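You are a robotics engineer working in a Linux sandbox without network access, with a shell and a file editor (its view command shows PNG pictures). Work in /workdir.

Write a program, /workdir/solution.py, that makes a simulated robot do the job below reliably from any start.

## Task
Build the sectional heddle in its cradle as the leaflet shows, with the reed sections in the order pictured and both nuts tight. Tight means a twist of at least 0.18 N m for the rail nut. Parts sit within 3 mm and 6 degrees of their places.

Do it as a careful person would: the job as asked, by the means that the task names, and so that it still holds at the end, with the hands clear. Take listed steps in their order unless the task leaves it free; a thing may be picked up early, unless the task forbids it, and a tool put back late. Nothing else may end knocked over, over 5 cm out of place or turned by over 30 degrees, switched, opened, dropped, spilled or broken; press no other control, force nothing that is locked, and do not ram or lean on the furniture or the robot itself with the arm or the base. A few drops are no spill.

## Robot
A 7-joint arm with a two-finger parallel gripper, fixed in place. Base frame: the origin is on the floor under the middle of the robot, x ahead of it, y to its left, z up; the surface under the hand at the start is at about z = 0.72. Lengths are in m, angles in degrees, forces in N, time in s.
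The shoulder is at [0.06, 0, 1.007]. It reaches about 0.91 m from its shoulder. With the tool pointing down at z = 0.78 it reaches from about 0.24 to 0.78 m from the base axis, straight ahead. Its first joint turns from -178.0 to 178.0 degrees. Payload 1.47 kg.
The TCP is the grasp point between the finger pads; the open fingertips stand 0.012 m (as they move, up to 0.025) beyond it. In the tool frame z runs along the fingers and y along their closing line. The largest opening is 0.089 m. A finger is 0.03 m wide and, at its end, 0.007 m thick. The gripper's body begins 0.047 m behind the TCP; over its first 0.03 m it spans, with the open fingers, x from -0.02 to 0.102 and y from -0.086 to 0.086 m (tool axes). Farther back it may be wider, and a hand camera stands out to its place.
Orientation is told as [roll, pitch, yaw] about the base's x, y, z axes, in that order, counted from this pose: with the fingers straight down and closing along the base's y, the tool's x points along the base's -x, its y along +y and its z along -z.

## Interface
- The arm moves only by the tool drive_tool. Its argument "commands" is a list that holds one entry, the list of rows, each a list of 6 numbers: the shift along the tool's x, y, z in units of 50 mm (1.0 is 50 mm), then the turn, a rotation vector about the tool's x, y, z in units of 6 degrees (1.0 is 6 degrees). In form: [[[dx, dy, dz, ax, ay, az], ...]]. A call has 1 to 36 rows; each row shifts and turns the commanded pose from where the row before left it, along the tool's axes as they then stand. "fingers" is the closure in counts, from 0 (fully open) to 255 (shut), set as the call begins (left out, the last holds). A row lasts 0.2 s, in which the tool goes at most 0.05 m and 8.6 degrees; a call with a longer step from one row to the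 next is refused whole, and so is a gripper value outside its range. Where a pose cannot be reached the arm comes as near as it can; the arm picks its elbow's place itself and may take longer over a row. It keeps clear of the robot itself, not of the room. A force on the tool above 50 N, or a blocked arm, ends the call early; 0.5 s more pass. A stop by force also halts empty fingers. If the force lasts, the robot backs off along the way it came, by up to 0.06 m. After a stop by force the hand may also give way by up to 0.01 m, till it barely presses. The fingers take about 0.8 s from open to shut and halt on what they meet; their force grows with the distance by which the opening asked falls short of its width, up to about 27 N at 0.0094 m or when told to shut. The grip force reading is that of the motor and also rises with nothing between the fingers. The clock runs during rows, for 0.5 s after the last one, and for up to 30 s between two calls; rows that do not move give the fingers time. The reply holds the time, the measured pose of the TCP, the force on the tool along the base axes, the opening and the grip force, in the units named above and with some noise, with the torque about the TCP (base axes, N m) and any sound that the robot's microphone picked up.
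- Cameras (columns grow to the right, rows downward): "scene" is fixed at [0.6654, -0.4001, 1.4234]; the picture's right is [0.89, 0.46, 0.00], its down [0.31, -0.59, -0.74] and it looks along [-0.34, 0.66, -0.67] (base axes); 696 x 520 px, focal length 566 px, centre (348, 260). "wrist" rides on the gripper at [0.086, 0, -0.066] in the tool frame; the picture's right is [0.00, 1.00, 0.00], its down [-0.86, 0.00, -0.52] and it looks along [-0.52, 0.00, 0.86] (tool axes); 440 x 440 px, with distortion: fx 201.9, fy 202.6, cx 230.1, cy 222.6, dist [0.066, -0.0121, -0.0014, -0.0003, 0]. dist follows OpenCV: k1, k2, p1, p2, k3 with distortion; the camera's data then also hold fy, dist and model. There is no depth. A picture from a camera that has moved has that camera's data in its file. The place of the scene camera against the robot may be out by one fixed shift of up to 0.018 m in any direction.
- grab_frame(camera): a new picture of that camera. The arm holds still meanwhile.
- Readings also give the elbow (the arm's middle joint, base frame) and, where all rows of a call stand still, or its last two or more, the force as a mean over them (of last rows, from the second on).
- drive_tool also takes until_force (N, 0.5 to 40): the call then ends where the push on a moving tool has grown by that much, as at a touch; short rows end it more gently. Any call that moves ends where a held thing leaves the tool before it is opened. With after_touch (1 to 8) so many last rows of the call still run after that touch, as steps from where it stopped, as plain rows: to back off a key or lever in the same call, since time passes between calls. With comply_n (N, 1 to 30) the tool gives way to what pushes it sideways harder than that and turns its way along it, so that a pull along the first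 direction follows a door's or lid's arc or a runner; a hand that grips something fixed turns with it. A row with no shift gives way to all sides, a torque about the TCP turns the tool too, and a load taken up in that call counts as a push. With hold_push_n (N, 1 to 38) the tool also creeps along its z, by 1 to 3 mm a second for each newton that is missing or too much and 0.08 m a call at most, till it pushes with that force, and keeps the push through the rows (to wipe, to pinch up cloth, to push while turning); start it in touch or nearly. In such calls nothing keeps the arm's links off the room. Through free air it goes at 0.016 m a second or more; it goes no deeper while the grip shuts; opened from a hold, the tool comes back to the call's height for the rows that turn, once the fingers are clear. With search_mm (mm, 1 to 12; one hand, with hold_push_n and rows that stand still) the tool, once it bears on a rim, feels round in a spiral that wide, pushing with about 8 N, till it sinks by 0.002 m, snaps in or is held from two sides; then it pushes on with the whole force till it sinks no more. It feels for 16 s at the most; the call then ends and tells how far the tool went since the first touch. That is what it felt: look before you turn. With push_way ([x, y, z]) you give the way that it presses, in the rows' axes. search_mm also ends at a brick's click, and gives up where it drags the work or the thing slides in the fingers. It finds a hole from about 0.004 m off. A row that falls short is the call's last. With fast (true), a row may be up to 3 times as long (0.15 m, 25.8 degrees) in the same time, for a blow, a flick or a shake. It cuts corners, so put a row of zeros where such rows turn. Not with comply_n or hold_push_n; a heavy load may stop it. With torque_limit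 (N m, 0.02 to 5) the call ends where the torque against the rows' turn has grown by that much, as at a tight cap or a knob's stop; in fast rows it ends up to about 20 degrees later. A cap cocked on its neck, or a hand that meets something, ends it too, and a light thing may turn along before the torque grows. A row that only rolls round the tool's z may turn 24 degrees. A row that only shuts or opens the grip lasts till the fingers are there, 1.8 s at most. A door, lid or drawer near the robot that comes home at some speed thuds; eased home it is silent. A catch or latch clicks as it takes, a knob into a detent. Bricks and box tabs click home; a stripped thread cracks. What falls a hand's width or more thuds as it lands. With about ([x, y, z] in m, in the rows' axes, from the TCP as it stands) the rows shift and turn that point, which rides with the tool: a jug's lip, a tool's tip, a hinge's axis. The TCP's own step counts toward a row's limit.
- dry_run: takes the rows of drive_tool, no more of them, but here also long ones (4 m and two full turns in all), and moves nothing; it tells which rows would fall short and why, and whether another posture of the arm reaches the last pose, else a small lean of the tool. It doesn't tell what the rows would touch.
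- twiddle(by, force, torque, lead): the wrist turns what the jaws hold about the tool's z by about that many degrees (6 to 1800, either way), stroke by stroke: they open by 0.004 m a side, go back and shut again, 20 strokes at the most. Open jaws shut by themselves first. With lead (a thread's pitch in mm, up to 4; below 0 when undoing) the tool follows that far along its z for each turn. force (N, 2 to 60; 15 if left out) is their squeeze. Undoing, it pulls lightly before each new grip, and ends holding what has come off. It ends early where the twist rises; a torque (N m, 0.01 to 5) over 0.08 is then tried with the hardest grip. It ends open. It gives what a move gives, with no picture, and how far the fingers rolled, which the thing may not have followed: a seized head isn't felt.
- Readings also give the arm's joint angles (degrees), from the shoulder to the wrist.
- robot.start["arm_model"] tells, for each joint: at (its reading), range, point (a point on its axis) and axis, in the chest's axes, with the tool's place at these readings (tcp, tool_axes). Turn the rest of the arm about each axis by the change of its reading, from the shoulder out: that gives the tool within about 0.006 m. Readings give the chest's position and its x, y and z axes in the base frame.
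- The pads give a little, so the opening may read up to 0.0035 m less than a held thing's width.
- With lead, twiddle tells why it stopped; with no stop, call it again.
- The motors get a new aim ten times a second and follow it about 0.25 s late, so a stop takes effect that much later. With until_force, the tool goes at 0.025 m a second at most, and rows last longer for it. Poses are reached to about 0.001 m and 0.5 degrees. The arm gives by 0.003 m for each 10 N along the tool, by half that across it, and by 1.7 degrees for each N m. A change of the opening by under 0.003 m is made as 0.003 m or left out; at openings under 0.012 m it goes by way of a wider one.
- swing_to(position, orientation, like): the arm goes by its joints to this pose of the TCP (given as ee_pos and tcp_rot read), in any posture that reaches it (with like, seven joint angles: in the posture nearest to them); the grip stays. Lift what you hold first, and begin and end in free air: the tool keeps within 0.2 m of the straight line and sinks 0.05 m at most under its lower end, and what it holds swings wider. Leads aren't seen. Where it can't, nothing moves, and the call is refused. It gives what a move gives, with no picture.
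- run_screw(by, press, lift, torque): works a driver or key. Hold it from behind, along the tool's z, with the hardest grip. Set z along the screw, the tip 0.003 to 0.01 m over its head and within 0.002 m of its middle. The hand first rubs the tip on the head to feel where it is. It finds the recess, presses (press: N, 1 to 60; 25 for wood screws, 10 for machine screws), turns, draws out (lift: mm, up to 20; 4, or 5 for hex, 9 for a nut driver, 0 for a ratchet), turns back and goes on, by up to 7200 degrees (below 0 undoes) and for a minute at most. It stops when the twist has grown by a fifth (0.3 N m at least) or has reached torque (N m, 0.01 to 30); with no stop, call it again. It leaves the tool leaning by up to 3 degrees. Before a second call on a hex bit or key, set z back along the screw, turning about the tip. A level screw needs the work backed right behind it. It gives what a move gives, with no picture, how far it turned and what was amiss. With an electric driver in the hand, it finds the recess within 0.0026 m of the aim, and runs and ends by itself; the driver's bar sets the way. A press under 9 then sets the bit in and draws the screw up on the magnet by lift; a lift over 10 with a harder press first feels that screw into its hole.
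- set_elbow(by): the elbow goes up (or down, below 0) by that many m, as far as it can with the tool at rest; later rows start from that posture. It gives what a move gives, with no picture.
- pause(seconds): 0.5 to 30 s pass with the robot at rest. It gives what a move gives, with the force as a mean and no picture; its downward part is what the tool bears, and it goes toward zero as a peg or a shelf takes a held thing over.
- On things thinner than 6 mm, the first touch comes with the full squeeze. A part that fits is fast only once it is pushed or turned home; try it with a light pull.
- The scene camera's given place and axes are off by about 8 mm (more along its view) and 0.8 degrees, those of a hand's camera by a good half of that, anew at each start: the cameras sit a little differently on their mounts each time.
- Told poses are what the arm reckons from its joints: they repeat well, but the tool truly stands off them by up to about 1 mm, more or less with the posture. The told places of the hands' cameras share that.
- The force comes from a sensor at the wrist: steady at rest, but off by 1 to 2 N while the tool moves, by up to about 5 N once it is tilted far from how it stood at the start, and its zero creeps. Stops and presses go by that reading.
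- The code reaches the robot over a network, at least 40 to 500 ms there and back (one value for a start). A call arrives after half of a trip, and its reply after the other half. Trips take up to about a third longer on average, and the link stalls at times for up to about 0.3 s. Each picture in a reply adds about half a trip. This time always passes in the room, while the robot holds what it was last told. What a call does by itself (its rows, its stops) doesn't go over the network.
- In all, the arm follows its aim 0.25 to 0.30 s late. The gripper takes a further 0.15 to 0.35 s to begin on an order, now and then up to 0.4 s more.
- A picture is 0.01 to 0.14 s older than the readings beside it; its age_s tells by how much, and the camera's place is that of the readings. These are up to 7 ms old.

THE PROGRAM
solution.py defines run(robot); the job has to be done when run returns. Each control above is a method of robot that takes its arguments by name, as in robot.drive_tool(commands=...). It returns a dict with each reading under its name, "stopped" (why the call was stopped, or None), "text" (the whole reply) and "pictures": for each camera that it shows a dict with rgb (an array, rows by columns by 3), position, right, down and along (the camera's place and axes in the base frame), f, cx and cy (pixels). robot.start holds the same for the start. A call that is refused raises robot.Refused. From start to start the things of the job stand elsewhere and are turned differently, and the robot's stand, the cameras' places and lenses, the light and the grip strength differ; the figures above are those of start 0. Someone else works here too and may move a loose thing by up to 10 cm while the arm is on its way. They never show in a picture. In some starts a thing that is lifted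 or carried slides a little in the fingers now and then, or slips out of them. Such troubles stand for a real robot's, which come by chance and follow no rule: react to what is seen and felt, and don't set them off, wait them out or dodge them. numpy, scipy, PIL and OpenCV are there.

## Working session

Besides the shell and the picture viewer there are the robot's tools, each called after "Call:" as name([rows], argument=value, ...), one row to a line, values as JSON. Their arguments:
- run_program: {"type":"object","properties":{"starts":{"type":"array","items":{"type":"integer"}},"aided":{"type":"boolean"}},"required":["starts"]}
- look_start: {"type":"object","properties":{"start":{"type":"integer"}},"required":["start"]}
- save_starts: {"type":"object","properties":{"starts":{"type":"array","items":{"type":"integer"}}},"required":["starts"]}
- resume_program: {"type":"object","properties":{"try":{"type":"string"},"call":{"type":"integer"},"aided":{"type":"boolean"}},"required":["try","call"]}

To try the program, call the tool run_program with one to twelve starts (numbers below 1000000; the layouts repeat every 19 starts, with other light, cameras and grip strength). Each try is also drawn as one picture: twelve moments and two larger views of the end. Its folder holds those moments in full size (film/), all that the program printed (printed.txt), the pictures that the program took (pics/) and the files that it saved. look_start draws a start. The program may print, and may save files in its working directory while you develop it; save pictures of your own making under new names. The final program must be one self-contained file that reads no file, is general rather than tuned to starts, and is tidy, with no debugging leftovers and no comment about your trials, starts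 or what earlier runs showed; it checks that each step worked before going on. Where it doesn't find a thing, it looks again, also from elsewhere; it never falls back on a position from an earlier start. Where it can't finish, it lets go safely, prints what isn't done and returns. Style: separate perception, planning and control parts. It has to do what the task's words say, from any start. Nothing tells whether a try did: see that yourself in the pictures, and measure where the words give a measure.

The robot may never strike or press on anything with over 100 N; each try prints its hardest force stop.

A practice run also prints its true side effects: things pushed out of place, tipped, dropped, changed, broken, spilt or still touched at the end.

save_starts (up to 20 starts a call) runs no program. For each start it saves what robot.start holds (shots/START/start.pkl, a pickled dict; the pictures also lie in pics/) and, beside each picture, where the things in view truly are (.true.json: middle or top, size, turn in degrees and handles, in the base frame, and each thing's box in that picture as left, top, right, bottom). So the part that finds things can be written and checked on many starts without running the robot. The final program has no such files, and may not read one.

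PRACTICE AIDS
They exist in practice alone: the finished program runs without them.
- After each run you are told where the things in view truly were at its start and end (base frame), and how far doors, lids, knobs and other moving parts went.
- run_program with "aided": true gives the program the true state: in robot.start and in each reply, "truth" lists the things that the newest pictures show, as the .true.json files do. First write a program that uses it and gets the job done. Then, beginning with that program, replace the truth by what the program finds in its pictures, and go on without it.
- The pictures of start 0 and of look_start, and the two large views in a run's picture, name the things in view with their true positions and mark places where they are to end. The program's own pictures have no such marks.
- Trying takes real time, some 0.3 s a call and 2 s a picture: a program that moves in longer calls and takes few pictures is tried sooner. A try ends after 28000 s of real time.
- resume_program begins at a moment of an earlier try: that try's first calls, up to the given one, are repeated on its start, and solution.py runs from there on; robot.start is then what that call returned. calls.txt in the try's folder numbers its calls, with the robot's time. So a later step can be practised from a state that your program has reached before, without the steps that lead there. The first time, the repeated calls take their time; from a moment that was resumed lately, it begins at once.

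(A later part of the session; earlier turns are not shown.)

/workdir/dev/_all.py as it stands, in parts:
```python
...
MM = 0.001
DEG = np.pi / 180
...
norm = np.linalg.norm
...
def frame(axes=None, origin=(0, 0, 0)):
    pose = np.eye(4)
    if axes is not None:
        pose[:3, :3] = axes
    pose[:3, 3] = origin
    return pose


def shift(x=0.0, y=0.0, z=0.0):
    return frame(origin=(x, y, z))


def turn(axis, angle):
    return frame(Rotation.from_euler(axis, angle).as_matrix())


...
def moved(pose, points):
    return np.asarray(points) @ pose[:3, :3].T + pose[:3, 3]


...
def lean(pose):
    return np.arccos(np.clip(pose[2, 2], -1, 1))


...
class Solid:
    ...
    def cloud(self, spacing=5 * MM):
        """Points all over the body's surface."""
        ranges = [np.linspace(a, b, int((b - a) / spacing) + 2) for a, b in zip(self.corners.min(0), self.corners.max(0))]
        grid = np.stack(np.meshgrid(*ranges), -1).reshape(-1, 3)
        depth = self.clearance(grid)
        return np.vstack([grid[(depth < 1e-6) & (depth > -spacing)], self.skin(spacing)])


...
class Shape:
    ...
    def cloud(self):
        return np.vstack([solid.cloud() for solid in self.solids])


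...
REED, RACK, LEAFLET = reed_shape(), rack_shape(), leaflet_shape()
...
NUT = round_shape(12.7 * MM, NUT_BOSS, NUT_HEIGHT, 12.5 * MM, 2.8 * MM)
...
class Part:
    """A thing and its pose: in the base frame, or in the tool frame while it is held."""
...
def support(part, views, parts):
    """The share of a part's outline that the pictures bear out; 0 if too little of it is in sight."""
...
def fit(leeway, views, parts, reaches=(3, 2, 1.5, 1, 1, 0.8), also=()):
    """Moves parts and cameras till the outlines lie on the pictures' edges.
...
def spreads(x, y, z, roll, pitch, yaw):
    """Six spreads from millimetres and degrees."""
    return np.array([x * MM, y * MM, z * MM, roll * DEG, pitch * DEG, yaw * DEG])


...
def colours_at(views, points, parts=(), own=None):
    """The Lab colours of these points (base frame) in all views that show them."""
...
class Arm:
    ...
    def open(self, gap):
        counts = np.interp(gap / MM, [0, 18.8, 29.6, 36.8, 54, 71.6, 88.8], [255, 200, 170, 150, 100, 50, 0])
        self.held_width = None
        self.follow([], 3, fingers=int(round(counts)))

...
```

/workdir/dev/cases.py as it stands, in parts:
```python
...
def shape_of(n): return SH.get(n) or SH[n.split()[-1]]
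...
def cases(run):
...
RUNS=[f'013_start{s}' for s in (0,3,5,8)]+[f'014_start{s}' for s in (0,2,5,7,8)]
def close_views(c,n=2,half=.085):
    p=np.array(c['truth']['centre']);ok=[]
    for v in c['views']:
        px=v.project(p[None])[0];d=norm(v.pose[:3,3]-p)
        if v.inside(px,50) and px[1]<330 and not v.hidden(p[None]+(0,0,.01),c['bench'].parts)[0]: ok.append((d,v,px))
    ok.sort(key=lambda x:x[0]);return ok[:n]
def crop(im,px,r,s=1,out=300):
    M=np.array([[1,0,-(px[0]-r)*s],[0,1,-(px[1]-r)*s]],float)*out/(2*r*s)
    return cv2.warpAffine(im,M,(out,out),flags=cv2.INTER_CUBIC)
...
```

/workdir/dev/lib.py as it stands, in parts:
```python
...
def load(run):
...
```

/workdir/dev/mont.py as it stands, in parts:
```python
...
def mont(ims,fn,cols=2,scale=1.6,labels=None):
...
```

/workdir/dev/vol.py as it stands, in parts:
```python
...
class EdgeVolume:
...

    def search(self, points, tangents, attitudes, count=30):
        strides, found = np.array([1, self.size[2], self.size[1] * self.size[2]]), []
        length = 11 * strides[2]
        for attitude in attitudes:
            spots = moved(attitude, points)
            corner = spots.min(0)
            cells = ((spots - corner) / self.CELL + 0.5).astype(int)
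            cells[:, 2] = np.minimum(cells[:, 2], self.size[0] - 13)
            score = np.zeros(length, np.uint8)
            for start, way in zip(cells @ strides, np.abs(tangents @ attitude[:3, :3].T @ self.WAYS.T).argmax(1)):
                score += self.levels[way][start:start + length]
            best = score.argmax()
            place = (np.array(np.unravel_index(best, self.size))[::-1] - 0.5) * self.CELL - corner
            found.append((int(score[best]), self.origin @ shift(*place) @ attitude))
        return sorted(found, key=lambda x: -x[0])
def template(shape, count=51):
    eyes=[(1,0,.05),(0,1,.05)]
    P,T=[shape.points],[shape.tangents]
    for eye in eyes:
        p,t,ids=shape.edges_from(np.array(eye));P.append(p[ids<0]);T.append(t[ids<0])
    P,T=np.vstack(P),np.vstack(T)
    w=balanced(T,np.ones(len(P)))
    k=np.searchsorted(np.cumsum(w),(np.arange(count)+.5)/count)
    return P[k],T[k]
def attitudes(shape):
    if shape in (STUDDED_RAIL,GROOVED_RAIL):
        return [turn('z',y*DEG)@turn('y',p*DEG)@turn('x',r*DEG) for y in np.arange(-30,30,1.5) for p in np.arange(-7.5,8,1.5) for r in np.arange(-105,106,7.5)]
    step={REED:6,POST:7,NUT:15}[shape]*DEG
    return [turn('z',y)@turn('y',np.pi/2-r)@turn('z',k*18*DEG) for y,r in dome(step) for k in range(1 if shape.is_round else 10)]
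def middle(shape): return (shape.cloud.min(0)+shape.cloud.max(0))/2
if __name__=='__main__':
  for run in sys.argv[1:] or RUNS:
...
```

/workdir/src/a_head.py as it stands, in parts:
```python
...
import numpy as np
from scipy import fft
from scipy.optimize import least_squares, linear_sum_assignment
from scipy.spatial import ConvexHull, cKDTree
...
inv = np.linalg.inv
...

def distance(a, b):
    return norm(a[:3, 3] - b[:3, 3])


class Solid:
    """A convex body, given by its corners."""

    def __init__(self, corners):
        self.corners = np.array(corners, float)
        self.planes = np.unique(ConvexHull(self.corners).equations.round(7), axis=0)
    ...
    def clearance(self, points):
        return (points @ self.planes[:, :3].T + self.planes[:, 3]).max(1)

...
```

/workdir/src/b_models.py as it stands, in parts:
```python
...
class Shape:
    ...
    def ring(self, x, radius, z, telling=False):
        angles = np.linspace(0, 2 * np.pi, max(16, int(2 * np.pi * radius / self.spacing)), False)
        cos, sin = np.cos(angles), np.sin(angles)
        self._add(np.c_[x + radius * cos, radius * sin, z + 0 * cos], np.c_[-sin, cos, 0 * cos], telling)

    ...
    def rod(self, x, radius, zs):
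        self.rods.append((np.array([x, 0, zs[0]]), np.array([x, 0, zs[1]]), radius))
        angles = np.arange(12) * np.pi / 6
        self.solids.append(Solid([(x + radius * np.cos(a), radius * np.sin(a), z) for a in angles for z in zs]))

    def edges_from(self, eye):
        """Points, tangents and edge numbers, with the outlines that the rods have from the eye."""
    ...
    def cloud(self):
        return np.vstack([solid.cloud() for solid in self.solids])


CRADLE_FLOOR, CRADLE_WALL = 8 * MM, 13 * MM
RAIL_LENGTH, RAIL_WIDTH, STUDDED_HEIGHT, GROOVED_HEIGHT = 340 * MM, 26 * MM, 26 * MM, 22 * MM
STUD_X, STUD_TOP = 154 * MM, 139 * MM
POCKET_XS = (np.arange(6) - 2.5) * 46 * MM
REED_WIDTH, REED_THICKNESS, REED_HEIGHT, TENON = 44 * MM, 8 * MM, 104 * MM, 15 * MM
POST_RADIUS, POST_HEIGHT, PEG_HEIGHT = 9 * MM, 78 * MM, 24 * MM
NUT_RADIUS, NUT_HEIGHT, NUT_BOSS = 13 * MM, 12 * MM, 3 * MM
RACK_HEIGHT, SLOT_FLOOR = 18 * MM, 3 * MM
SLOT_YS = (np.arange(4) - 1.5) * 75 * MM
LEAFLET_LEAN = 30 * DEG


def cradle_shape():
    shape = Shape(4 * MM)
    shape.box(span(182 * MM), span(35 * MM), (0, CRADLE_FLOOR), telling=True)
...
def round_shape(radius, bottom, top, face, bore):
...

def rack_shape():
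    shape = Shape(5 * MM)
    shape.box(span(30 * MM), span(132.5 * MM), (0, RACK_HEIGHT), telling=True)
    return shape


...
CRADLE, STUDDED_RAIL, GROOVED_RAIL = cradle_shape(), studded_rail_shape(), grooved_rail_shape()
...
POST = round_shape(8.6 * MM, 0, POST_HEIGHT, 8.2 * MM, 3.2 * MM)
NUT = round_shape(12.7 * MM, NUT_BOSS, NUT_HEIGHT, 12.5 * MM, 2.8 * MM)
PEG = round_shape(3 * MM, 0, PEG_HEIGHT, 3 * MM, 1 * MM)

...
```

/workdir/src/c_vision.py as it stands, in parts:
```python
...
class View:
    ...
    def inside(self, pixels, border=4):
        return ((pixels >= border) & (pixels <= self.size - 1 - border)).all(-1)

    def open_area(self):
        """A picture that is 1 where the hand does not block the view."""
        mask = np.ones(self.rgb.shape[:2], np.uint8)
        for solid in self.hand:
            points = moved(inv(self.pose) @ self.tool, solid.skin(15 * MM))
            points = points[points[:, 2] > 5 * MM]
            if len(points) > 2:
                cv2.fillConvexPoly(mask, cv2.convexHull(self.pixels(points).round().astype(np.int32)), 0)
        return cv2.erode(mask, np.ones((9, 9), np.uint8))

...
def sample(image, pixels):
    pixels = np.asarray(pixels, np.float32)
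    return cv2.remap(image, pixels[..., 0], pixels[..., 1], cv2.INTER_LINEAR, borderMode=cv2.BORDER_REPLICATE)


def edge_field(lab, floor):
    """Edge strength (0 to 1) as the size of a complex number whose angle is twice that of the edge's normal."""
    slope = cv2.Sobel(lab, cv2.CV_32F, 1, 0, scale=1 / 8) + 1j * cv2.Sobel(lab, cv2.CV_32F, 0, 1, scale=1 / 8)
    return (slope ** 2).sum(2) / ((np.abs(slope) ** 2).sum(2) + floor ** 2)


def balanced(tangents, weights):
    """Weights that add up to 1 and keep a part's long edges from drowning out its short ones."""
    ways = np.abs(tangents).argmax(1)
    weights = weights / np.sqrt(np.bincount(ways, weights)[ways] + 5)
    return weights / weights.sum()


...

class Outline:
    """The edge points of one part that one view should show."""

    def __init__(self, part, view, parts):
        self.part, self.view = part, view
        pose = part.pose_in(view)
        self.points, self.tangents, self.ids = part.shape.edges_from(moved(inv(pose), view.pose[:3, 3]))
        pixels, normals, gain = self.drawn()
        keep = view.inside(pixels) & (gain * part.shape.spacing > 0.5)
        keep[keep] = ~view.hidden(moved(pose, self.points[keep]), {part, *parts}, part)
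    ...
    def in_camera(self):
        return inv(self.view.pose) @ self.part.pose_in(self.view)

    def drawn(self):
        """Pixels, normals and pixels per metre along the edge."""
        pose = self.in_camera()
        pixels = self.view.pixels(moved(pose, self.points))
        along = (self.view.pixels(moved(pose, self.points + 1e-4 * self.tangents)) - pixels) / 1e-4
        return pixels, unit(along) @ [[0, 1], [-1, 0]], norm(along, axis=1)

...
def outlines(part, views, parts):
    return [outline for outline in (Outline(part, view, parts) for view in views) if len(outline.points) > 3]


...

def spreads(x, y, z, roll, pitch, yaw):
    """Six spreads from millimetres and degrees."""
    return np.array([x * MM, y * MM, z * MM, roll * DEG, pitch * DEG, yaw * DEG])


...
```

```bash
cd /workdir; python3 - <<'E'
s=open('dev/vol.py').read()
a=s.index('    def search(self, points');b=s.index('def template')
s=s[:a]+'''    def search(self, points, tangents, attitudes, count=16):
        strides = np.array([1, self.size[2], self.size[1] * self.size[2]])
        length = 11 * strides[2]
        best, which, corners = np.zeros(length, np.uint8), np.zeros(length, int), []
        for number, attitude in enumerate(attitudes):
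            spots = moved(attitude, points)
            corners.append(spots.min(0))
            cells = ((spots - corners[-1]) / self.CELL + 0.5).astype(int)
            cells[:, 2] = np.minimum(cells[:, 2], self.size[0] - 13)
            score = np.zeros(length, np.uint8)
            for start, way in zip(cells @ strides, np.abs(tangents @ attitude[:3, :3].T @ self.WAYS.T).argmax(1)):
                score += self.levels[way][start:start + length]
            better = np.flatnonzero(score > best)
            best[better], which[better] = score[better], number
        found = []
        for cell in np.argsort(255 - best, kind="stable")[:20000]:
            place = (np.array(np.unravel_index(cell, self.size))[::-1] - 0.5) * self.CELL - corners[which[cell]]
            pose = self.origin @ shift(*place) @ attitudes[which[cell]]
            spot = moved(pose, points.mean(0))
            if all(norm(spot - other) > 9 * MM for _, _, other in found):
                found.append((int(best[cell]), pose, spot))
                if len(found) == count:
                    break
        return [f[:2] for f in found]
'''+s[b:s.index("if __name__")]+'''
TUMBLED=spreads(3,3,3,4,4,4)
def flipped(shape,pose):
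    m=middle(shape);return pose@shift(*m)@turn('x',np.pi)@shift(*-m)
def refine(name,sh,poses,views,parts):
    out=[]
    for pose in poses:
        for p in [pose]+[flipped(sh,pose)]*(sh in (REED,NUT)):
            q=Part(name,sh,p);fit({q:TUMBLED},views,parts,reaches=(4,3,2.5,2,1.5,1))
            out.append((support(q,views,parts),q))
    return sorted(out,key=lambda x:-x[0])
if __name__=='__main__':
  for run in sys.argv[1:] or RUNS:
    extra=[];ims=[];lab=[]
    for k,c in enumerate(cases(run)):
        t=c['truth'];sh=shape_of(c['name']);b=c['bench'];b.parts+=extra
        if not t: continue
        t0=time.time();vol=EdgeVolume(c['views'],b.origin,b.parts);t1=time.time()
        F=vol.search(*template(sh),attitudes(sh));t2=time.time()
        d=np.array([norm(moved(p,middle(sh))-t['centre']) for s,p in F]);ok=np.flatnonzero(d<.01)
        R=refine(c['name'],sh,[p for s,p in F],c['views'],b.parts)
        D=[norm(moved(q.pose,middle(sh))-t['centre'])/MM for s,q in R]
        print(run,k,c['name'],'t %.0f %.0f %.0f'%(t1-t0,t2-t1,time.time()-t2),[s for s,p in F[:3]],'ok',ok[:3],' '.join('%.2f/%.0f/%.0f'%(s,d,lean(q.pose)/DEG) for (s,q),d in zip(R[:5],D)),'tilt',t['tilt'],'far %.2f'%max([s for (s,q),d in zip(R,D) if d>30]+[0]),flush=True)
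        q=R[int(np.argmax(np.array(D)<6))][1]
        if min(D)<6: extra.append(q)
        pickle.dump((q.pose,min(D)),open(f'/workdir/dev/P_{run}_{k}.pkl','wb'))
'''
open('dev/vol.py','w').write(s)
E
cd dev; (timeout 560 python3 vol.py 013_start0 013_start3 014_start2 > /tmp/o1 2>&1 & timeout 560 python3 vol.py 013_start5 013_start8 014_start5 014_start7 > /tmp/o2 2>&1; wait); cat /tmp/o1 /tmp/o2
```

```text
013_start0 0 blue reed t 11 6 8 [176, 152, 146] ok [0 2 3] 0.84/2/91 0.83/2/91 0.62/352/93 0.53/3/90 0.49/6/87 tilt 90 far 0.62
013_start0 1 white reed t 10 6 7 [158, 143, 134] ok [0 2 6] 0.77/146/90 0.77/1/93 0.76/1/93 0.70/144/93 0.66/2/92 tilt 92 far 0.77
013_start0 2 white reed t 8 7 7 [137, 119, 119] ok [] 0.72/388/92 0.53/386/90 0.42/387/85 0.42/393/92 0.40/386/88 tilt 0 far 0.72
013_start0 3 post t 7 1 2 [126, 124, 120] ok [0 7] 0.88/1/93 0.63/3/85 0.47/401/87 0.46/396/92 0.42/404/89 tilt 87 far 0.47
013_start0 4 nut t 7 0 3 [162, 142, 126] ok [0] 0.77/1/152 0.71/1/22 0.61/742/165 0.45/110/87 0.42/448/109 tilt 0 far 0.61
013_start3 0 blue reed t 7 7 9 [161, 138, 136] ok [0 2 3] 0.76/2/91 0.75/2/92 0.51/7/85 0.51/4/96 0.48/8/92 tilt 91 far 0.40
013_start3 1 white reed t 9 7 7 [148, 142, 134] ok [0 2 8] 0.60/1/100 0.55/2/95 0.50/10/84 0.36/39/80 0.36/39/59 tilt 98 far 0.36
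013_start3 2 blue reed t 8 7 6 [153, 141, 139] ok [0 3] 0.75/3/106 0.73/2/105 0.64/183/100 0.57/399/93 0.54/6/104 tilt 106 far 0.64
013_start3 3 post t 7 1 2 [147, 135, 134] ok [0 1 3] 0.83/2/89 0.55/6/82 0.50/339/88 0.42/19/90 0.41/346/83 tilt 90 far 0.50
013_start3 4 grooved rail t 8 14 3 [176, 173, 158] ok [0] 0.94/1/2 0.80/0/2 0.62/9/3 0.62/19/2 0.60/28/2 tilt 0 far 0.28
013_start3 5 nut t 9 0 3 [122, 116, 114] ok [0] 0.69/487/91 0.64/488/89 0.62/588/166 0.58/588/15 0.56/117/96 tilt 90 far 0.69
014_start2 0 studded rail t 8 13 3 [161, 144, 132] ok [ 0  2 12] 0.45/27/74 0.43/4/74 0.43/3/74 0.34/10/73 0.34/19/63 tilt 72 far 0.20
013_start5 0 yellow reed t 11 6 8 [169, 135, 125] ok [0 1 3] 0.78/1/90 0.78/1/90 0.44/5/90 0.43/5/89 0.41/3/90 tilt 90 far 0.34
013_start5 1 yellow reed t 10 7 8 [154, 145, 136] ok [0 2 4] 0.82/1/90 0.78/1/90 0.77/1/89 0.51/186/84 0.41/19/93 tilt 90 far 0.51
013_start5 2 blue reed t 8 6 8 [166, 158, 146] ok [0 1 2] 0.73/2/95 0.61/124/89 0.53/4/91 0.46/229/91 0.41/17/88 tilt 95 far 0.61
013_start5 3 post t 8 1 2 [140, 138, 135] ok [] 0.63/121/93 0.61/268/89 0.57/123/86 0.46/8/93 0.45/123/98 tilt 90 far 0.63
013_start5 4 grooved rail t 8 14 2 [180, 165, 160] ok [0 2] 0.97/1/1 0.65/6/2 0.64/18/1 0.64/9/1 0.62/54/1 tilt 0 far 0.62
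013_start5 5 nut t 7 0 3 [123, 116, 115] ok [] 0.65/207/89 0.63/173/89 0.58/174/90 0.57/207/87 0.50/194/92 tilt 90 far 0.65
013_start8 0 yellow reed t 8 6 8 [158, 130, 128] ok [0 1 6] 0.71/1/78 0.35/18/101 0.34/17/84 0.34/2/96 0.33/4/81 tilt 77 far 0.28
013_start8 1 yellow reed t 8 6 7 [121, 121, 116] ok [4] 0.70/2/77 0.58/2/106 0.53/4/112 0.50/328/79 0.42/7/67 tilt 77 far 0.50
013_start8 2 white reed t 9 7 7 [126, 124, 124] ok [] 0.40/436/84 0.30/436/97 0.27/169/36 0.27/538/91 0.27/174/36 tilt 0 far 0.40
013_start8 3 post t 7 1 2 [136, 135, 128] ok [] 0.58/377/79 0.45/354/75 0.45/366/92 0.38/359/82 0.38/373/80 tilt 69 far 0.58
013_start8 4 nut t 10 0 3 [116, 113, 113] ok [] 0.69/437/91 0.69/438/90 0.55/488/87 0.50/307/91 0.46/129/87 tilt 0 far 0.69
014_start5 0 studded rail t 8 13 4 [174, 140, 137] ok [0 4 6] 0.95/1/3 0.73/3/3 0.65/47/3 0.63/8/3 0.62/10/3 tilt 3 far 0.65
014_start7 0 studded rail t 5 12 3 [160, 140, 127] ok [0 1 5] 0.62/1/70 0.46/4/71 0.41/19/64 0.39/7/75 0.39/7/74 tilt 69 far 0.24
```

```bash
cd /workdir/dev; cat > t_col.py <<'E'
from vol import *
def chroma(lab): return lab[...,1:]/(lab[...,:1]+16)*100
def tint(part,views,parts):
    P=moved(part.pose,part.shape.cloud[::max(1,len(part.shape.cloud)//150)])
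    m=moved(part.pose,middle(part.shape));P=m+(P-m)*.7
    c=colours_at(views,P,[p for p in parts if p is not part]);return np.median(chroma(c),0),np.median(c[:,0]),np.median(np.abs(chroma(c)-np.median(chroma(c),0)),0)
for run in RUNS[:4]:
    C=cases(run);c=C[0];b=c['bench']
    print(run,'wood',*[np.median(chroma(colours_at(c['views'],moved(b.origin,[(x,y,0) for x in np.arange(-.2,.2,.02)]),b.parts)),0).round() for y in(-.06,.06,.1)])
    seen=set()
    for p in b.parts:
        if p.name not in seen and p.name not in('leaflet','peg') or p.name in('post','nut'):
            seen.add(p.name);t,l,s=tint(p,c['views'],b.parts);print('  ',p.name,t.round(),round(l),s.round(),end=';')
    print()
    for k,c in enumerate(C):
        try: pose,d=pickle.load(open(f'P_{run}_{k}.pkl','rb'))
        except: continue
        if d<6: t,l,s=tint(Part('',shape_of(c['name']),pose),c['views'],c['bench'].parts);print('     lying',c['name'],t.round(),round(l),s.round())
ims=[];lab=[]
for run in RUNS[:4]:
    for k,c in enumerate(cases(run)):
        if c['name'] in('post','nut') and c['truth']:
            cv=close_views(c,3)
            for d,v,px in (cv+cv+cv)[:3]: ims.append(crop(v.rgb,px,.06*202/d,out=220));lab.append(f'{run[-1]}.{k}')
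mont(ims,'/workdir/v/v.png',6,1,lab)
E
python3 t_col.py
```

```text
013_start0 wood [12. 39.] [16. 42.] [19. 44.]
   cradle [1. 6.] 24 [1. 3.];   studded rail [14. 44.] 63 [2. 4.];   grooved rail [13. 47.] 78 [2. 3.];   red reed [64. 54.] 46 [8. 6.];   yellow reed [10. 65.] 71 [6. 6.];   white reed [ 5. 16.] 59 [1. 1.];   blue reed [  7. -33.] 36 [ 1. 11.];   rack [ 8. 30.] 74 [2. 2.];   post [35. 56.] 36 [3. 3.];   post [31. 53.] 30 [4. 3.];   nut [14. 70.] 56 [2. 2.];   nut [18. 71.] 47 [2. 3.];
     lying blue reed [  8. -53.] 42 [1. 3.]
     lying white reed [ 2. 10.] 85 [1. 1.]
     lying post [28. 39.] 39 [4. 4.]
     lying nut [19. 71.] 42 [2. 3.]
013_start3 wood [12. 39.] [14. 40.] [16. 41.]
   cradle [1. 4.] 21 [3. 6.];   studded rail [13. 43.] 64 [2. 4.];   grooved rail [12. 46.] 77 [2. 2.];   white reed [ 3. 12.] 58 [1. 1.];   red reed [61. 51.] 48 [10.  6.];   yellow reed [11. 74.] 63 [2. 3.];   blue reed [  8. -34.] 37 [ 1. 14.];   rack [ 6. 28.] 58 [2. 3.];   post [27. 49.] 27 [3. 4.];   post [28. 49.] 37 [4. 3.];   nut [ 9. 55.] 68 [ 6. 12.];   nut [14. 70.] 46 [1. 2.];
     lying blue reed [  8. -56.] 41 [1. 4.]
     lying white reed [0. 7.] 86 [0. 1.]
     lying blue reed [  9. -57.] 44 [1. 6.]
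     lying post [25. 38.] 33 [4. 8.]
     lying grooved rail [14. 48.] 67 [1. 2.]
     lying nut [17. 68.] 39 [7. 7.]
013_start5 wood [14. 41.] [16. 40.] [18. 44.]
   cradle [ 2. 10.] 15 [3. 7.];   studded rail [15. 44.] 42 [2. 5.];   grooved rail [16. 49.] 56 [1. 1.];   red reed [67. 52.] 31 [10.  4.];   blue reed [  6. -39.] 27 [1. 7.];   white reed [ 5. 18.] 45 [1. 1.];   yellow reed [14. 74.] 48 [3. 3.];   rack [ 6. 29.] 65 [1. 1.];   post [32. 54.] 24 [4. 4.];   post [32. 55.] 27 [4. 3.];   nut [16. 69.] 45 [3. 3.];   nut [19. 72.] 35 [1. 3.];
     lying yellow reed [12. 68.] 48 [2. 6.]
     lying yellow reed [14. 69.] 45 [2. 3.]
     lying blue reed [  9. -52.] 31 [1. 6.]
     lying grooved rail [16. 50.] 56 [1. 2.]
013_start8 wood [13. 44.] [16. 43.] [17. 45.]
   cradle [-1.  8.] 20 [2. 4.];   studded rail [15. 48.] 53 [2. 4.];   grooved rail [13. 50.] 69 [2. 3.];   white reed [ 2. 14.] 57 [1. 2.];   red reed [60. 49.] 46 [10.  4.];   blue reed [  4. -33.] 32 [ 1. 11.];   yellow reed [10. 75.] 59 [3. 3.];   rack [ 7. 33.] 47 [2. 3.];   post [25. 50.] 33 [4. 3.];   post [26. 50.] 35 [3. 3.];   nut [12. 69.] 53 [2. 2.];   nut [14. 71.] 34 [1. 3.];
     lying yellow reed [ 9. 73.] 63 [2. 3.]
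     lying yellow reed [13. 74.] 51 [2. 3.]
```

View /workdir/v/v.png

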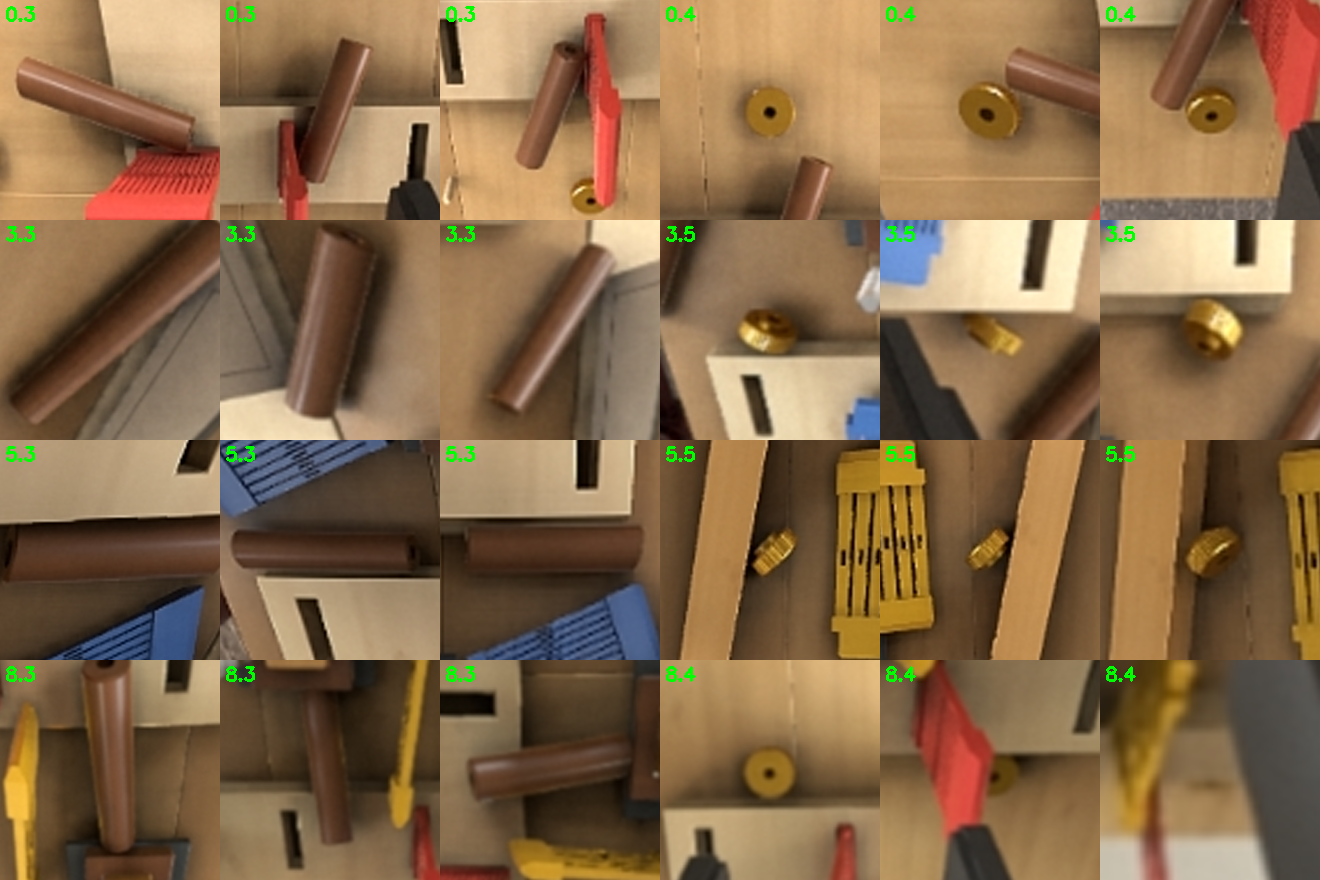

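```bash
cd /workdir; cp -r src src_v1; python3 - <<'E'
import re
def sub(f,a,b,n=1):
    s=open(f).read(); assert s.count(a)>=1,(f,a); open(f,'w').write(s.replace(a,b) if n==0 else s.replace(a,b,n))
sub('src/a_head.py','from scipy import fft\n','from scipy import fft, ndimage\n')
sub('src/a_head.py','''def distance(a, b):
    return norm(a[:3, 3] - b[:3, 3])
''','''def distance(a, b):
    return norm(a[:3, 3] - b[:3, 3])


def dome(step):
    """Turns that point the x axis level or upward, spread evenly."""
    return [turn("z", yaw) @ turn("y", -rise) for rise in np.arange(0, np.pi / 2 + 1e-6, step)
            for yaw in np.linspace(0, 2 * np.pi, int(2 * np.pi * np.cos(rise) / step) + 1, False)]
''')
sub('src/b_models.py','''        return np.vstack([solid.cloud() for solid in self.solids])

''','''        return np.vstack([solid.cloud() for solid in self.solids])

    @functools.cached_property
    def middle(self):
        return (self.cloud.min(0) + self.cloud.max(0)) / 2

    def core(self, count):
        """Points a little under the surface, spread over the whole part."""
        points = np.vstack([solid.middle + 0.7 * (solid.cloud() - solid.middle) for solid in self.solids])
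        return points[np.random.default_rng(0).choice(len(points), count)]

    @property
    def flip(self):
        """The turn that swaps the part's top and bottom."""
        return shift(*self.middle) @ turn("x", np.pi) @ shift(*-self.middle)

''')
sub('src/b_models.py','''def rack_shape():''','''def nut_shape():
    shape = round_shape(12.7 * MM, NUT_BOSS, NUT_HEIGHT, 12.5 * MM, 2.8 * MM)
    shape.rod(0, 7 * MM, (0, NUT_BOSS))
    shape.ring(0, 7 * MM, 0)
    shape.ring(0, 2.8 * MM, 0)
    return shape


def rack_shape():''')
sub('src/b_models.py','NUT = round_shape(12.7 * MM, NUT_BOSS, NUT_HEIGHT, 12.5 * MM, 2.8 * MM)\n','NUT = nut_shape()\n')
sub('src/c_vision.py','''class Outline:
''','''def tints(lab):
    """Lab's a and b relative to the brightness, which light and shade hardly change."""
    return 100 * lab[..., 1:] / (lab[..., :1] + 16)


def likeness(tint, wanted):
    return np.exp(-0.5 * (((tint - np.array(wanted)) / (6, 14)) ** 2).sum(-1))


class SpaceMap:
    """Edges and colours that several views agree on, in the free space over the table."""

    CELL, SIZE, LEVELS = 3 * MM, (48, 150, 347), 11
    WAYS = np.array([way[:3, 0] for way in dome(22 * DEG) if way[2, 0] > 0 or way[1, 0] >= 0], np.float32)

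    def __init__(self, views, origin, parts):
        self.origin = origin @ shift(-0.52, -0.24, 0)
        self.places = (np.indices(self.SIZE, np.float32)[::-1] * self.CELL).reshape(3, -1).T
        self.free = self._free_cells(parts)
        self.sights, self.weights = [], np.full(len(self.places), 0.7, np.float32)
        tensor, (i, j) = np.zeros((len(self.places), 6), np.float32), np.triu_indices(3)
        for view in views:
            to_camera = (inv(view.pose) @ self.origin).astype(np.float32)
            points = moved(to_camera, self.places)
            near = np.flatnonzero((np.abs(points[:, :2]).max(1) < 1.1 * points[:, 2]) & (norm(points, axis=1) < 0.45))
            points, pixels = points[near], view.pixels(points[near])
            u, v = np.clip(pixels.round(), 0, view.size - 1).astype(np.int16).T
            weight = view.inside(pixels) * view.open_area()[v, u] * np.minimum(0.22 / norm(points, axis=1), 1) ** 2
            field = edge_field(cv2.GaussianBlur(view.lab, (0, 0), 1), 2).astype(np.complex64)
            flat = (points[:, :1] + 1j * points[:, 1:2]) / points[:, 2:]
            across = (to_camera[0, :3] + 1j * to_camera[1, :3] - flat * to_camera[2, :3]) / np.sqrt(1 + abs(flat) ** 2 / 2)
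            tensor[near] -= ((weight * field[v, u].conj())[:, None] * across[:, i] * across[:, j]).real
            self.weights[near] += weight
            self.sights.append((view, near.astype(np.int32), u, v, weight))
        tensor *= np.where(i == j, 1, 2).astype(np.float32)
        self.edges = [self._marks(9 * tensor @ (way[i] * way[j])) for way in self.WAYS]

    def _free_cells(self, parts):
        free, numbers = np.ones(len(self.places), bool), np.arange(len(self.places)).reshape(self.SIZE)
        for part in parts:
            pose = inv(self.origin) @ part.pose
            for solid in part.shape.solids:
                corners = np.maximum(moved(pose, solid.corners)[:, ::-1] / self.CELL, 1).astype(int)
                near = numbers[tuple(map(slice, corners.min(0) - 1, corners.max(0) + 3))].ravel()
                free[near[solid.clearance(moved(inv(pose), self.places[near])) < 2 * MM]] = False
        return free

    def _marks(self, sums):
        """Marks from 0 to 4; each cell takes the best one next to it."""
        marks = np.clip(self.free * sums / self.weights, 0, 4).astype(np.uint8)
        return ndimage.maximum_filter(marks.reshape(self.SIZE), 2).ravel()

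    def _colour(self, tint):
        sums = np.zeros(len(self.places), np.float32)
        for view, near, u, v, weight in self.sights:
            sums[near] += weight * likeness(tints(view.lab), tint)[v, u]
        return self._marks(8 * sums)

    def search(self, shape, tint, attitudes, count=10):
        """The likeliest poses of a part that rests on or just over the table in one of these attitudes."""
        sides = [shape.edges_from(eye) for eye in np.eye(3)[:2]]
        points, tangents = (np.vstack([side[k] for side in sides]) for k in (0, 1))
        chosen = np.searchsorted(np.cumsum(balanced(tangents, np.ones(len(points)))), (np.arange(43) + 0.5) / 43)
        points, tangents, colour = np.vstack([points[chosen], shape.core(20)]), tangents[chosen], self._colour(tint)
        strides = np.array([1, self.SIZE[2], self.SIZE[1] * self.SIZE[2]])
        length = self.LEVELS * strides[2]
        best, which, starts = np.zeros(length, np.uint8), np.zeros(length, int), []
        for number, attitude in enumerate(attitudes):
            starts.append(shift(*-moved(attitude, points).min(0)) @ attitude)
            cells = (moved(starts[-1], points) / self.CELL + 0.5).astype(int)
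            cells[:, 2] = np.minimum(cells[:, 2], self.SIZE[0] - self.LEVELS - 2)
            layers = [self.edges[way] for way in np.abs(tangents @ attitude[:3, :3].T @ self.WAYS.T).argmax(1)]
            score = np.zeros(length, np.uint8)
            for first, layer in itertools.zip_longest(cells @ strides, layers, fillvalue=colour):
                score += layer[first:first + length]
            better = np.flatnonzero(score > best)
            best[better], which[better] = score[better], number
        found = []
        for cell in np.argsort(~best, kind="stable")[:5000]:
            pose = self.origin @ shift(*self.places[cell] - self.CELL / 2) @ starts[which[cell]]
            if len(found) < count and all(norm(moved(pose - other, shape.middle)) > 7 * MM for other in found):
                found.append(pose)
        return found


class Outline:
''')
E
cat > dev/vol.py <<'E'
from cases import *
TINTS={'blue reed':(7,-45),'white reed':(3,13),'yellow reed':(11,71),'red reed':(63,51),'post':(29,47),'nut':(15,70),'studded rail':(14,45),'grooved rail':(14,48)}
def attitudes(shape):
    if shape in (STUDDED_RAIL,GROOVED_RAIL):
        return [turn('z',y*DEG)@turn('y',p*DEG)@turn('x',r*DEG) for y in np.arange(-30,30,1.5) for p in np.arange(-7.5,8,1.5) for r in np.arange(-105,106,7.5)]
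    return [w@turn('y',np.pi/2)@turn('z',k*18*DEG) for w in dome({REED:6,POST:6,NUT:15}[shape]*DEG) for k in range(1 if shape.is_round else 10)]
TUMBLED=spreads(3,3,3,4,4,4)
def like(part,views,parts):
    c=colours_at(views,moved(part.pose,part.shape.core(60)),parts)
    return likeness(tints(c),TINTS[part.name]).mean() if len(c) else 0
def refine(name,sh,poses,views,parts):
    out=[]
    for pose in poses:
        for p in [pose]+[pose@sh.flip]*(sh in (REED,NUT)):
            q=Part(name,sh,p);fit({q:TUMBLED*(1,1,1,*[1+2*(sh is NUT)]*3)},views,parts,reaches=(4,3,2.5,2,1.5,1.5,1,1,1))
            out.append((support(q,views,parts),q))
    return sorted(out,key=lambda x:-x[0])
if __name__=='__main__':
  for run in sys.argv[1:] or RUNS:
    extra=[];ims=[];lab=[]
    for k,c in enumerate(cases(run)):
        t=c['truth'];sh=shape_of(c['name']);b=c['bench'];b.parts+=extra
        if not t or (t['tilt']==0 and sh is not NUT): continue
        t0=time.time();vol=SpaceMap(c['views'],b.origin,b.parts);t1=time.time()
        F=vol.search(sh,TINTS[c['name']],attitudes(sh));t2=time.time()
        d=np.array([norm(moved(p,sh.middle)-t['centre']) for p in F]);ok=np.flatnonzero(d<.01)
        R=refine(c['name'],sh,F,c['views'],b.parts)
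        D=[norm(moved(q.pose,sh.middle)-t['centre'])/MM for s,q in R]
        print(run,k,c['name'],'t %.0f %.0f %.0f'%(t1-t0,t2-t1,time.time()-t2),'ok',ok[:3],' '.join('%.2f,%.2f/%.0f/%.0f%s'%(s,like(q,c['views'],b.parts),d,lean(q.pose)/DEG,'' if q.pose[:3,2]@R[0][1].pose[:3,2]>0 else 'F') for (s,q),d in zip(R[:4],D)),'tilt',t['tilt'],'far %.2f,%.2f'%max([(s,like(q,c['views'],b.parts)) for (s,q),d in zip(R,D) if d>30]+[(0,0)]),flush=True)
        q=R[int(np.argmax(np.array(D)<6))][1]
        if min(D)<6: extra.append(q)
        pickle.dump((q.pose,min(D)),open(f'/workdir/dev/P_{run}_{k}.pkl','wb'))
E
cd dev; (timeout 570 python3 vol.py 013_start0 013_start3 014_start2 014_start8 > /tmp/o1 2>&1 & timeout 570 python3 vol.py 013_start5 013_start8 014_start5 014_start7 > /tmp/o2 2>&1; wait); cat /tmp/o1 /tmp/o2
```

```text
013_start0 0 blue reed t 9 8 7 ok [0 2 3] 0.82,0.81/1/91 0.58,0.55/17/90F 0.56,0.72/3/90F 0.56,0.75/3/93 tilt 90 far 0.00,0.00
013_start0 1 white reed t 9 8 6 ok [0 1 9] 0.77,0.90/1/93 0.76,0.89/1/93 0.76,0.89/1/93 0.45,0.86/8/90 tilt 92 far 0.18,0.78
013_start0 3 post t 12 2 1 ok [0 1 2] 0.71,0.56/2/82 0.69,0.59/2/82 0.68,0.58/1/82 0.61,0.57/4/81 tilt 87 far 0.00,0.00
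013_start0 4 nut t 8 0 2 ok [0 1 7] 0.71,0.73/2/18 0.64,0.70/2/24 0.47,0.74/3/151F 0.46,0.70/3/149F tilt 0 far 0.39,0.73
013_start3 0 blue reed t 8 9 8 ok [0 2 3] 0.76,0.70/2/91 0.76,0.70/2/92 0.51,0.65/6/86 0.47,0.63/8/92 tilt 91 far 0.00,0.00
013_start3 1 white reed t 8 9 5 ok [0 1 8] 0.67,0.80/1/99 0.44,0.76/3/82F 0.38,0.80/5/91 0.32,0.64/18/95 tilt 98 far 0.28,0.77
013_start3 2 blue reed t 8 8 5 ok [0 2 3] 0.71,0.62/2/105 0.69,0.58/3/105 0.69,0.62/2/105 0.52,0.51/7/98 tilt 106 far 0.28,0.44
013_start3 3 post t 7 1 1 ok [0 1] 0.55,0.60/8/81 0.51,0.62/3/89F 0.45,0.59/9/78 0.43,0.63/9/90F tilt 90 far 0.00,0.00
013_start3 5 nut t 10 1 3 ok [1 2 3] 0.35,0.55/591/8 0.34,0.34/4/164F 0.31,0.44/4/12 0.31,0.35/4/22 tilt 90 far 0.35,0.55
014_start2 0 studded rail t 8 16 3 ok [0 2 7] 0.45,0.50/6/73 0.42,0.56/17/67 0.41,0.43/4/74 0.40,0.54/20/67 tilt 72 far 0.21,0.59
014_start8 0 studded rail t 7 16 3 ok [0 3 5] 0.38,0.55/4/76 0.38,0.54/21/66 0.38,0.51/5/73 0.37,0.63/22/66 tilt 72 far 0.33,0.65
013_start5 0 yellow reed t 8 8 7 ok [0 3 4] 0.78,0.75/1/90 0.57,0.75/4/92 0.54,0.73/5/90F 0.52,0.74/5/92 tilt 90 far 0.00,0.00
013_start5 1 yellow reed t 8 8 7 ok [1 2 3] 0.81,0.74/1/90 0.81,0.74/1/90 0.52,0.74/3/91 0.49,0.70/186/84 tilt 90 far 0.49,0.70
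013_start5 2 blue reed t 13 9 6 ok [0 1 2] 0.73,0.78/2/95 0.70,0.77/2/95 0.58,0.76/2/93 0.44,0.64/7/90F tilt 95 far 0.00,0.00
013_start5 3 post t 9 1 1 ok [0 1] 0.75,0.70/1/88 0.52,0.52/8/77F 0.49,0.44/10/76F 0.44,0.59/8/80F tilt 90 far 0.00,0.00
013_start5 5 nut t 8 0 3 ok [4] 0.50,0.72/188/91 0.50,0.74/188/94F 0.47,0.66/202/98F 0.46,0.50/5/87 tilt 90 far 0.50,0.72
013_start8 0 yellow reed t 9 8 6 ok [0 1 2] 0.71,0.72/1/77 0.48,0.67/5/101F 0.44,0.71/3/77 0.41,0.66/8/87 tilt 77 far 0.00,0.00
013_start8 1 yellow reed t 9 7 6 ok [6] 0.47,0.73/327/76 0.32,0.66/34/61 0.31,0.69/8/61 0.31,0.76/4/67 tilt 77 far 0.47,0.73
013_start8 3 post t 8 1 1 ok [1 4 5] 0.68,0.59/1/66 0.52,0.58/8/85 0.45,0.61/6/72 0.42,0.56/11/82F tilt 69 far 0.00,0.00
013_start8 4 nut t 9 1 3 ok [] 0.45,0.56/141/85 0.39,0.83/165/91F 0.39,0.89/166/93 0.36,0.75/168/107 tilt 0 far 0.45,0.56
014_start5 0 studded rail t 8 15 3 ok [0 1 2] 0.95,0.61/1/3 0.73,0.68/3/7 0.72,0.60/3/2 0.72,0.60/2/3 tilt 3 far 0.58,0.62
014_start7 0 studded rail t 8 14 2 ok [0 1 2] 0.54,0.31/3/76 0.49,0.32/5/69 0.47,0.38/13/64 0.45,0.37/5/69 tilt 69 far 0.23,0.65
```

```bash
cd /workdir; python3 - <<'E'
def sub(f,a,b,n=1):
    s=open(f).read(); assert s.count(a)>=1,(f,a); open(f,'w').write(s.replace(a,b) if n==0 else s.replace(a,b,n))
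sub('src/c_vision.py','''def spreads(x, y''','''def shake(part, spread, views, parts):
    """Tries random poses in a shrinking range, which gets a rough pose past the wrong edges."""
    random, pivot = np.random.default_rng(0), part.shape.middle
    for scale in 0.75 ** np.arange(7):
        steps = random.normal(size=(600, 6)) * spread * scale * (np.arange(600) > 0)[:, None]
        spins, scores = Rotation.from_rotvec(steps[:, 3:]).as_matrix().astype(np.float32), np.zeros(600)
        shifts = steps[:, :3] + pivot - spins @ pivot
        seen = outlines(part, views, parts)
        if not seen:
            return
        weights = balanced(np.vstack([o.tangents for o in seen]), np.concatenate([o.weights for o in seen]))
        shares = np.bincount(np.searchsorted(np.cumsum(weights), (np.arange(400) + 0.5) / 400), minlength=len(weights))
        for outline, share in zip(seen, np.split(shares, np.cumsum([len(o.points) for o in seen]))):
            if share.any():
                points = outline.points[share > 0] @ spins.transpose(0, 2, 1) + shifts[:, None]
                pixels = outline.view.pixels(moved(outline.in_camera(), points).astype(np.float32))
                scores += outline.view.edge_match(pixels, outline.drawn()[1][share > 0]) @ share[share > 0]
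        part.pose = part.pose @ frame(spins[scores.argmax()].astype(float), shifts[scores.argmax()])
        part.pose = frame(Rotation.from_matrix(part.pose[:3, :3]).as_matrix(), part.pose[:3, 3])


def spreads(x, y''')
sub('src/c_vision.py','''    def open_area(self):''','''    @functools.cached_property
    def edges(self):
        field = edge_field(self.lab, 2).astype(np.complex64)
        return np.dstack([field.real, field.imag])

    def edge_match(self, pixels, normals):
        """From 0 to 1, how clearly edges with these normals run through the pixels."""
        found, doubled = sample(self.edges, pixels), (normals @ [1, 1j]) ** 2
        return np.maximum(found[..., 0] * doubled.real + found[..., 1] * doubled.imag, 0)

    def open_area(self):''')
sub('dev/vol.py',"q=Part(name,sh,p);fit({q:TUMBLED*(1,1,1,*[1+2*(sh is NUT)]*3)},views,parts,reaches=(4,3,2.5,2,1.5,1.5,1,1,1))",
"""q=Part(name,sh,p);c=sh.cloud-sh.middle
            lever=np.array([norm(np.delete(c,k,1),axis=1).max() for k in range(3)]);sp=np.r_[[2.5*MM]*3,4*MM/lever*(1,1,not sh.is_round)]
            shake(q,sp,views,parts);fit({q:sp/2+1e-6},views,parts,reaches=(1.5,1,1))""")
E
cd dev; (timeout 570 python3 vol.py 013_start0 013_start3 014_start2 014_start8 > /tmp/o1 2>&1 & timeout 570 python3 vol.py 013_start5 013_start8 014_start5 014_start7 > /tmp/o2 2>&1; wait); cat /tmp/o1 /tmp/o2
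```

```text
013_start0 0 blue reed t 9 8 13 ok [0 2 3] 0.85,0.81/2/90 0.85,0.81/2/90 0.84,0.81/2/90 0.84,0.81/2/91 tilt 90 far 0.00,0.00
013_start0 1 white reed t 8 8 10 ok [0 1 9] 0.77,0.89/1/93 0.77,0.89/1/93 0.77,0.90/1/92 0.77,0.90/1/92 tilt 92 far 0.00,0.82
013_start0 3 post t 8 1 3 ok [0 1 2] 0.90,0.57/1/87 0.89,0.57/1/86 0.89,0.57/1/86 0.88,0.57/1/86 tilt 87 far 0.00,0.00
013_start0 4 nut t 8 0 5 ok [0 1 7] 0.94,0.00/742/1 0.92,0.66/1/4 0.92,0.67/1/5 0.91,0.68/1/4 tilt 0 far 0.94,0.00
013_start3 0 blue reed t 8 8 16 ok [0 2 3] 0.76,0.70/2/91 0.76,0.70/2/91 0.76,0.70/2/92 0.76,0.70/2/91 tilt 91 far 0.00,0.00
013_start3 1 white reed t 7 9 10 ok [0 1 8] 0.73,0.80/1/98 0.72,0.80/2/98 0.72,0.80/1/98 0.72,0.80/1/98 tilt 98 far 0.42,0.47
013_start3 2 blue reed t 7 8 11 ok [0 2 3] 0.74,0.62/1/105 0.70,0.62/1/105 0.70,0.62/1/105 0.69,0.62/1/105 tilt 106 far 0.37,0.45
013_start3 3 post t 7 1 3 ok [0 1] 0.85,0.56/1/91 0.84,0.56/1/90 0.83,0.51/2/89F 0.83,0.51/2/89F tilt 90 far 0.00,0.00
013_start3 5 nut t 9 0 5 ok [1 2 3] 0.84,0.00/588/11 0.75,0.39/1/88F 0.67,0.35/3/92 0.60,0.55/589/164F tilt 90 far 0.84,0.00
014_start2 0 studded rail t 7 15 5 ok [0 2 7] 0.55,0.37/2/71 0.54,0.37/2/71 0.54,0.38/2/71 0.53,0.38/2/72 tilt 72 far 0.00,0.00
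014_start8 0 studded rail t 7 16 5 ok [0 3 5] 0.51,0.40/1/72 0.51,0.40/1/72 0.45,0.40/1/72 0.44,0.40/2/72 tilt 72 far 0.36,0.66
013_start5 0 yellow reed t 9 8 14 ok [0 3 4] 0.78,0.76/1/90 0.78,0.75/1/90 0.78,0.75/1/90 0.78,0.75/1/90 tilt 90 far 0.00,0.00
013_start5 1 yellow reed t 9 8 14 ok [1 2 3] 0.82,0.74/1/90 0.82,0.74/1/90 0.81,0.74/1/90 0.81,0.74/1/90 tilt 90 far 0.43,0.64
013_start5 2 blue reed t 9 9 15 ok [0 1 2] 0.73,0.76/2/95 0.73,0.76/2/95 0.72,0.78/2/95 0.70,0.78/1/95 tilt 95 far 0.00,0.00
013_start5 3 post t 8 1 3 ok [0 1] 0.79,0.69/1/88 0.71,0.66/2/92F 0.55,0.44/9/76F 0.54,0.49/8/74F tilt 90 far 0.00,0.00
013_start5 5 nut t 7 0 6 ok [4] 0.91,0.00/374/2 0.79,0.43/1/93F 0.61,0.39/4/86 0.57,0.78/176/110F tilt 90 far 0.91,0.00
013_start8 0 yellow reed t 8 8 14 ok [0 1 2] 0.72,0.72/1/77 0.72,0.72/1/77 0.72,0.72/1/77 0.71,0.72/1/77 tilt 77 far 0.00,0.00
013_start8 1 yellow reed t 7 7 13 ok [7] 0.53,0.76/327/80 0.49,0.79/7/84F 0.48,0.81/6/115 0.38,0.74/13/122F tilt 77 far 0.53,0.76
013_start8 3 post t 8 2 3 ok [1 4 5] 0.70,0.59/1/69 0.68,0.59/1/68 0.68,0.59/2/72 0.68,0.59/1/68 tilt 69 far 0.00,0.00
013_start8 4 nut t 7 1 5 ok [] 0.65,0.26/109/109 0.64,0.27/108/109 0.62,0.27/109/109 0.58,0.28/111/107 tilt 0 far 0.65,0.26
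014_start5 0 studded rail t 7 14 6 ok [0 1 2] 0.95,0.61/1/3 0.95,0.61/1/3 0.95,0.61/1/3 0.95,0.61/1/3 tilt 3 far 0.65,0.61
014_start7 0 studded rail t 8 14 4 ok [0 1 2] 0.56,0.27/1/69 0.55,0.26/1/69 0.55,0.26/1/68 0.54,0.26/1/69 tilt 69 far 0.24,0.64
```

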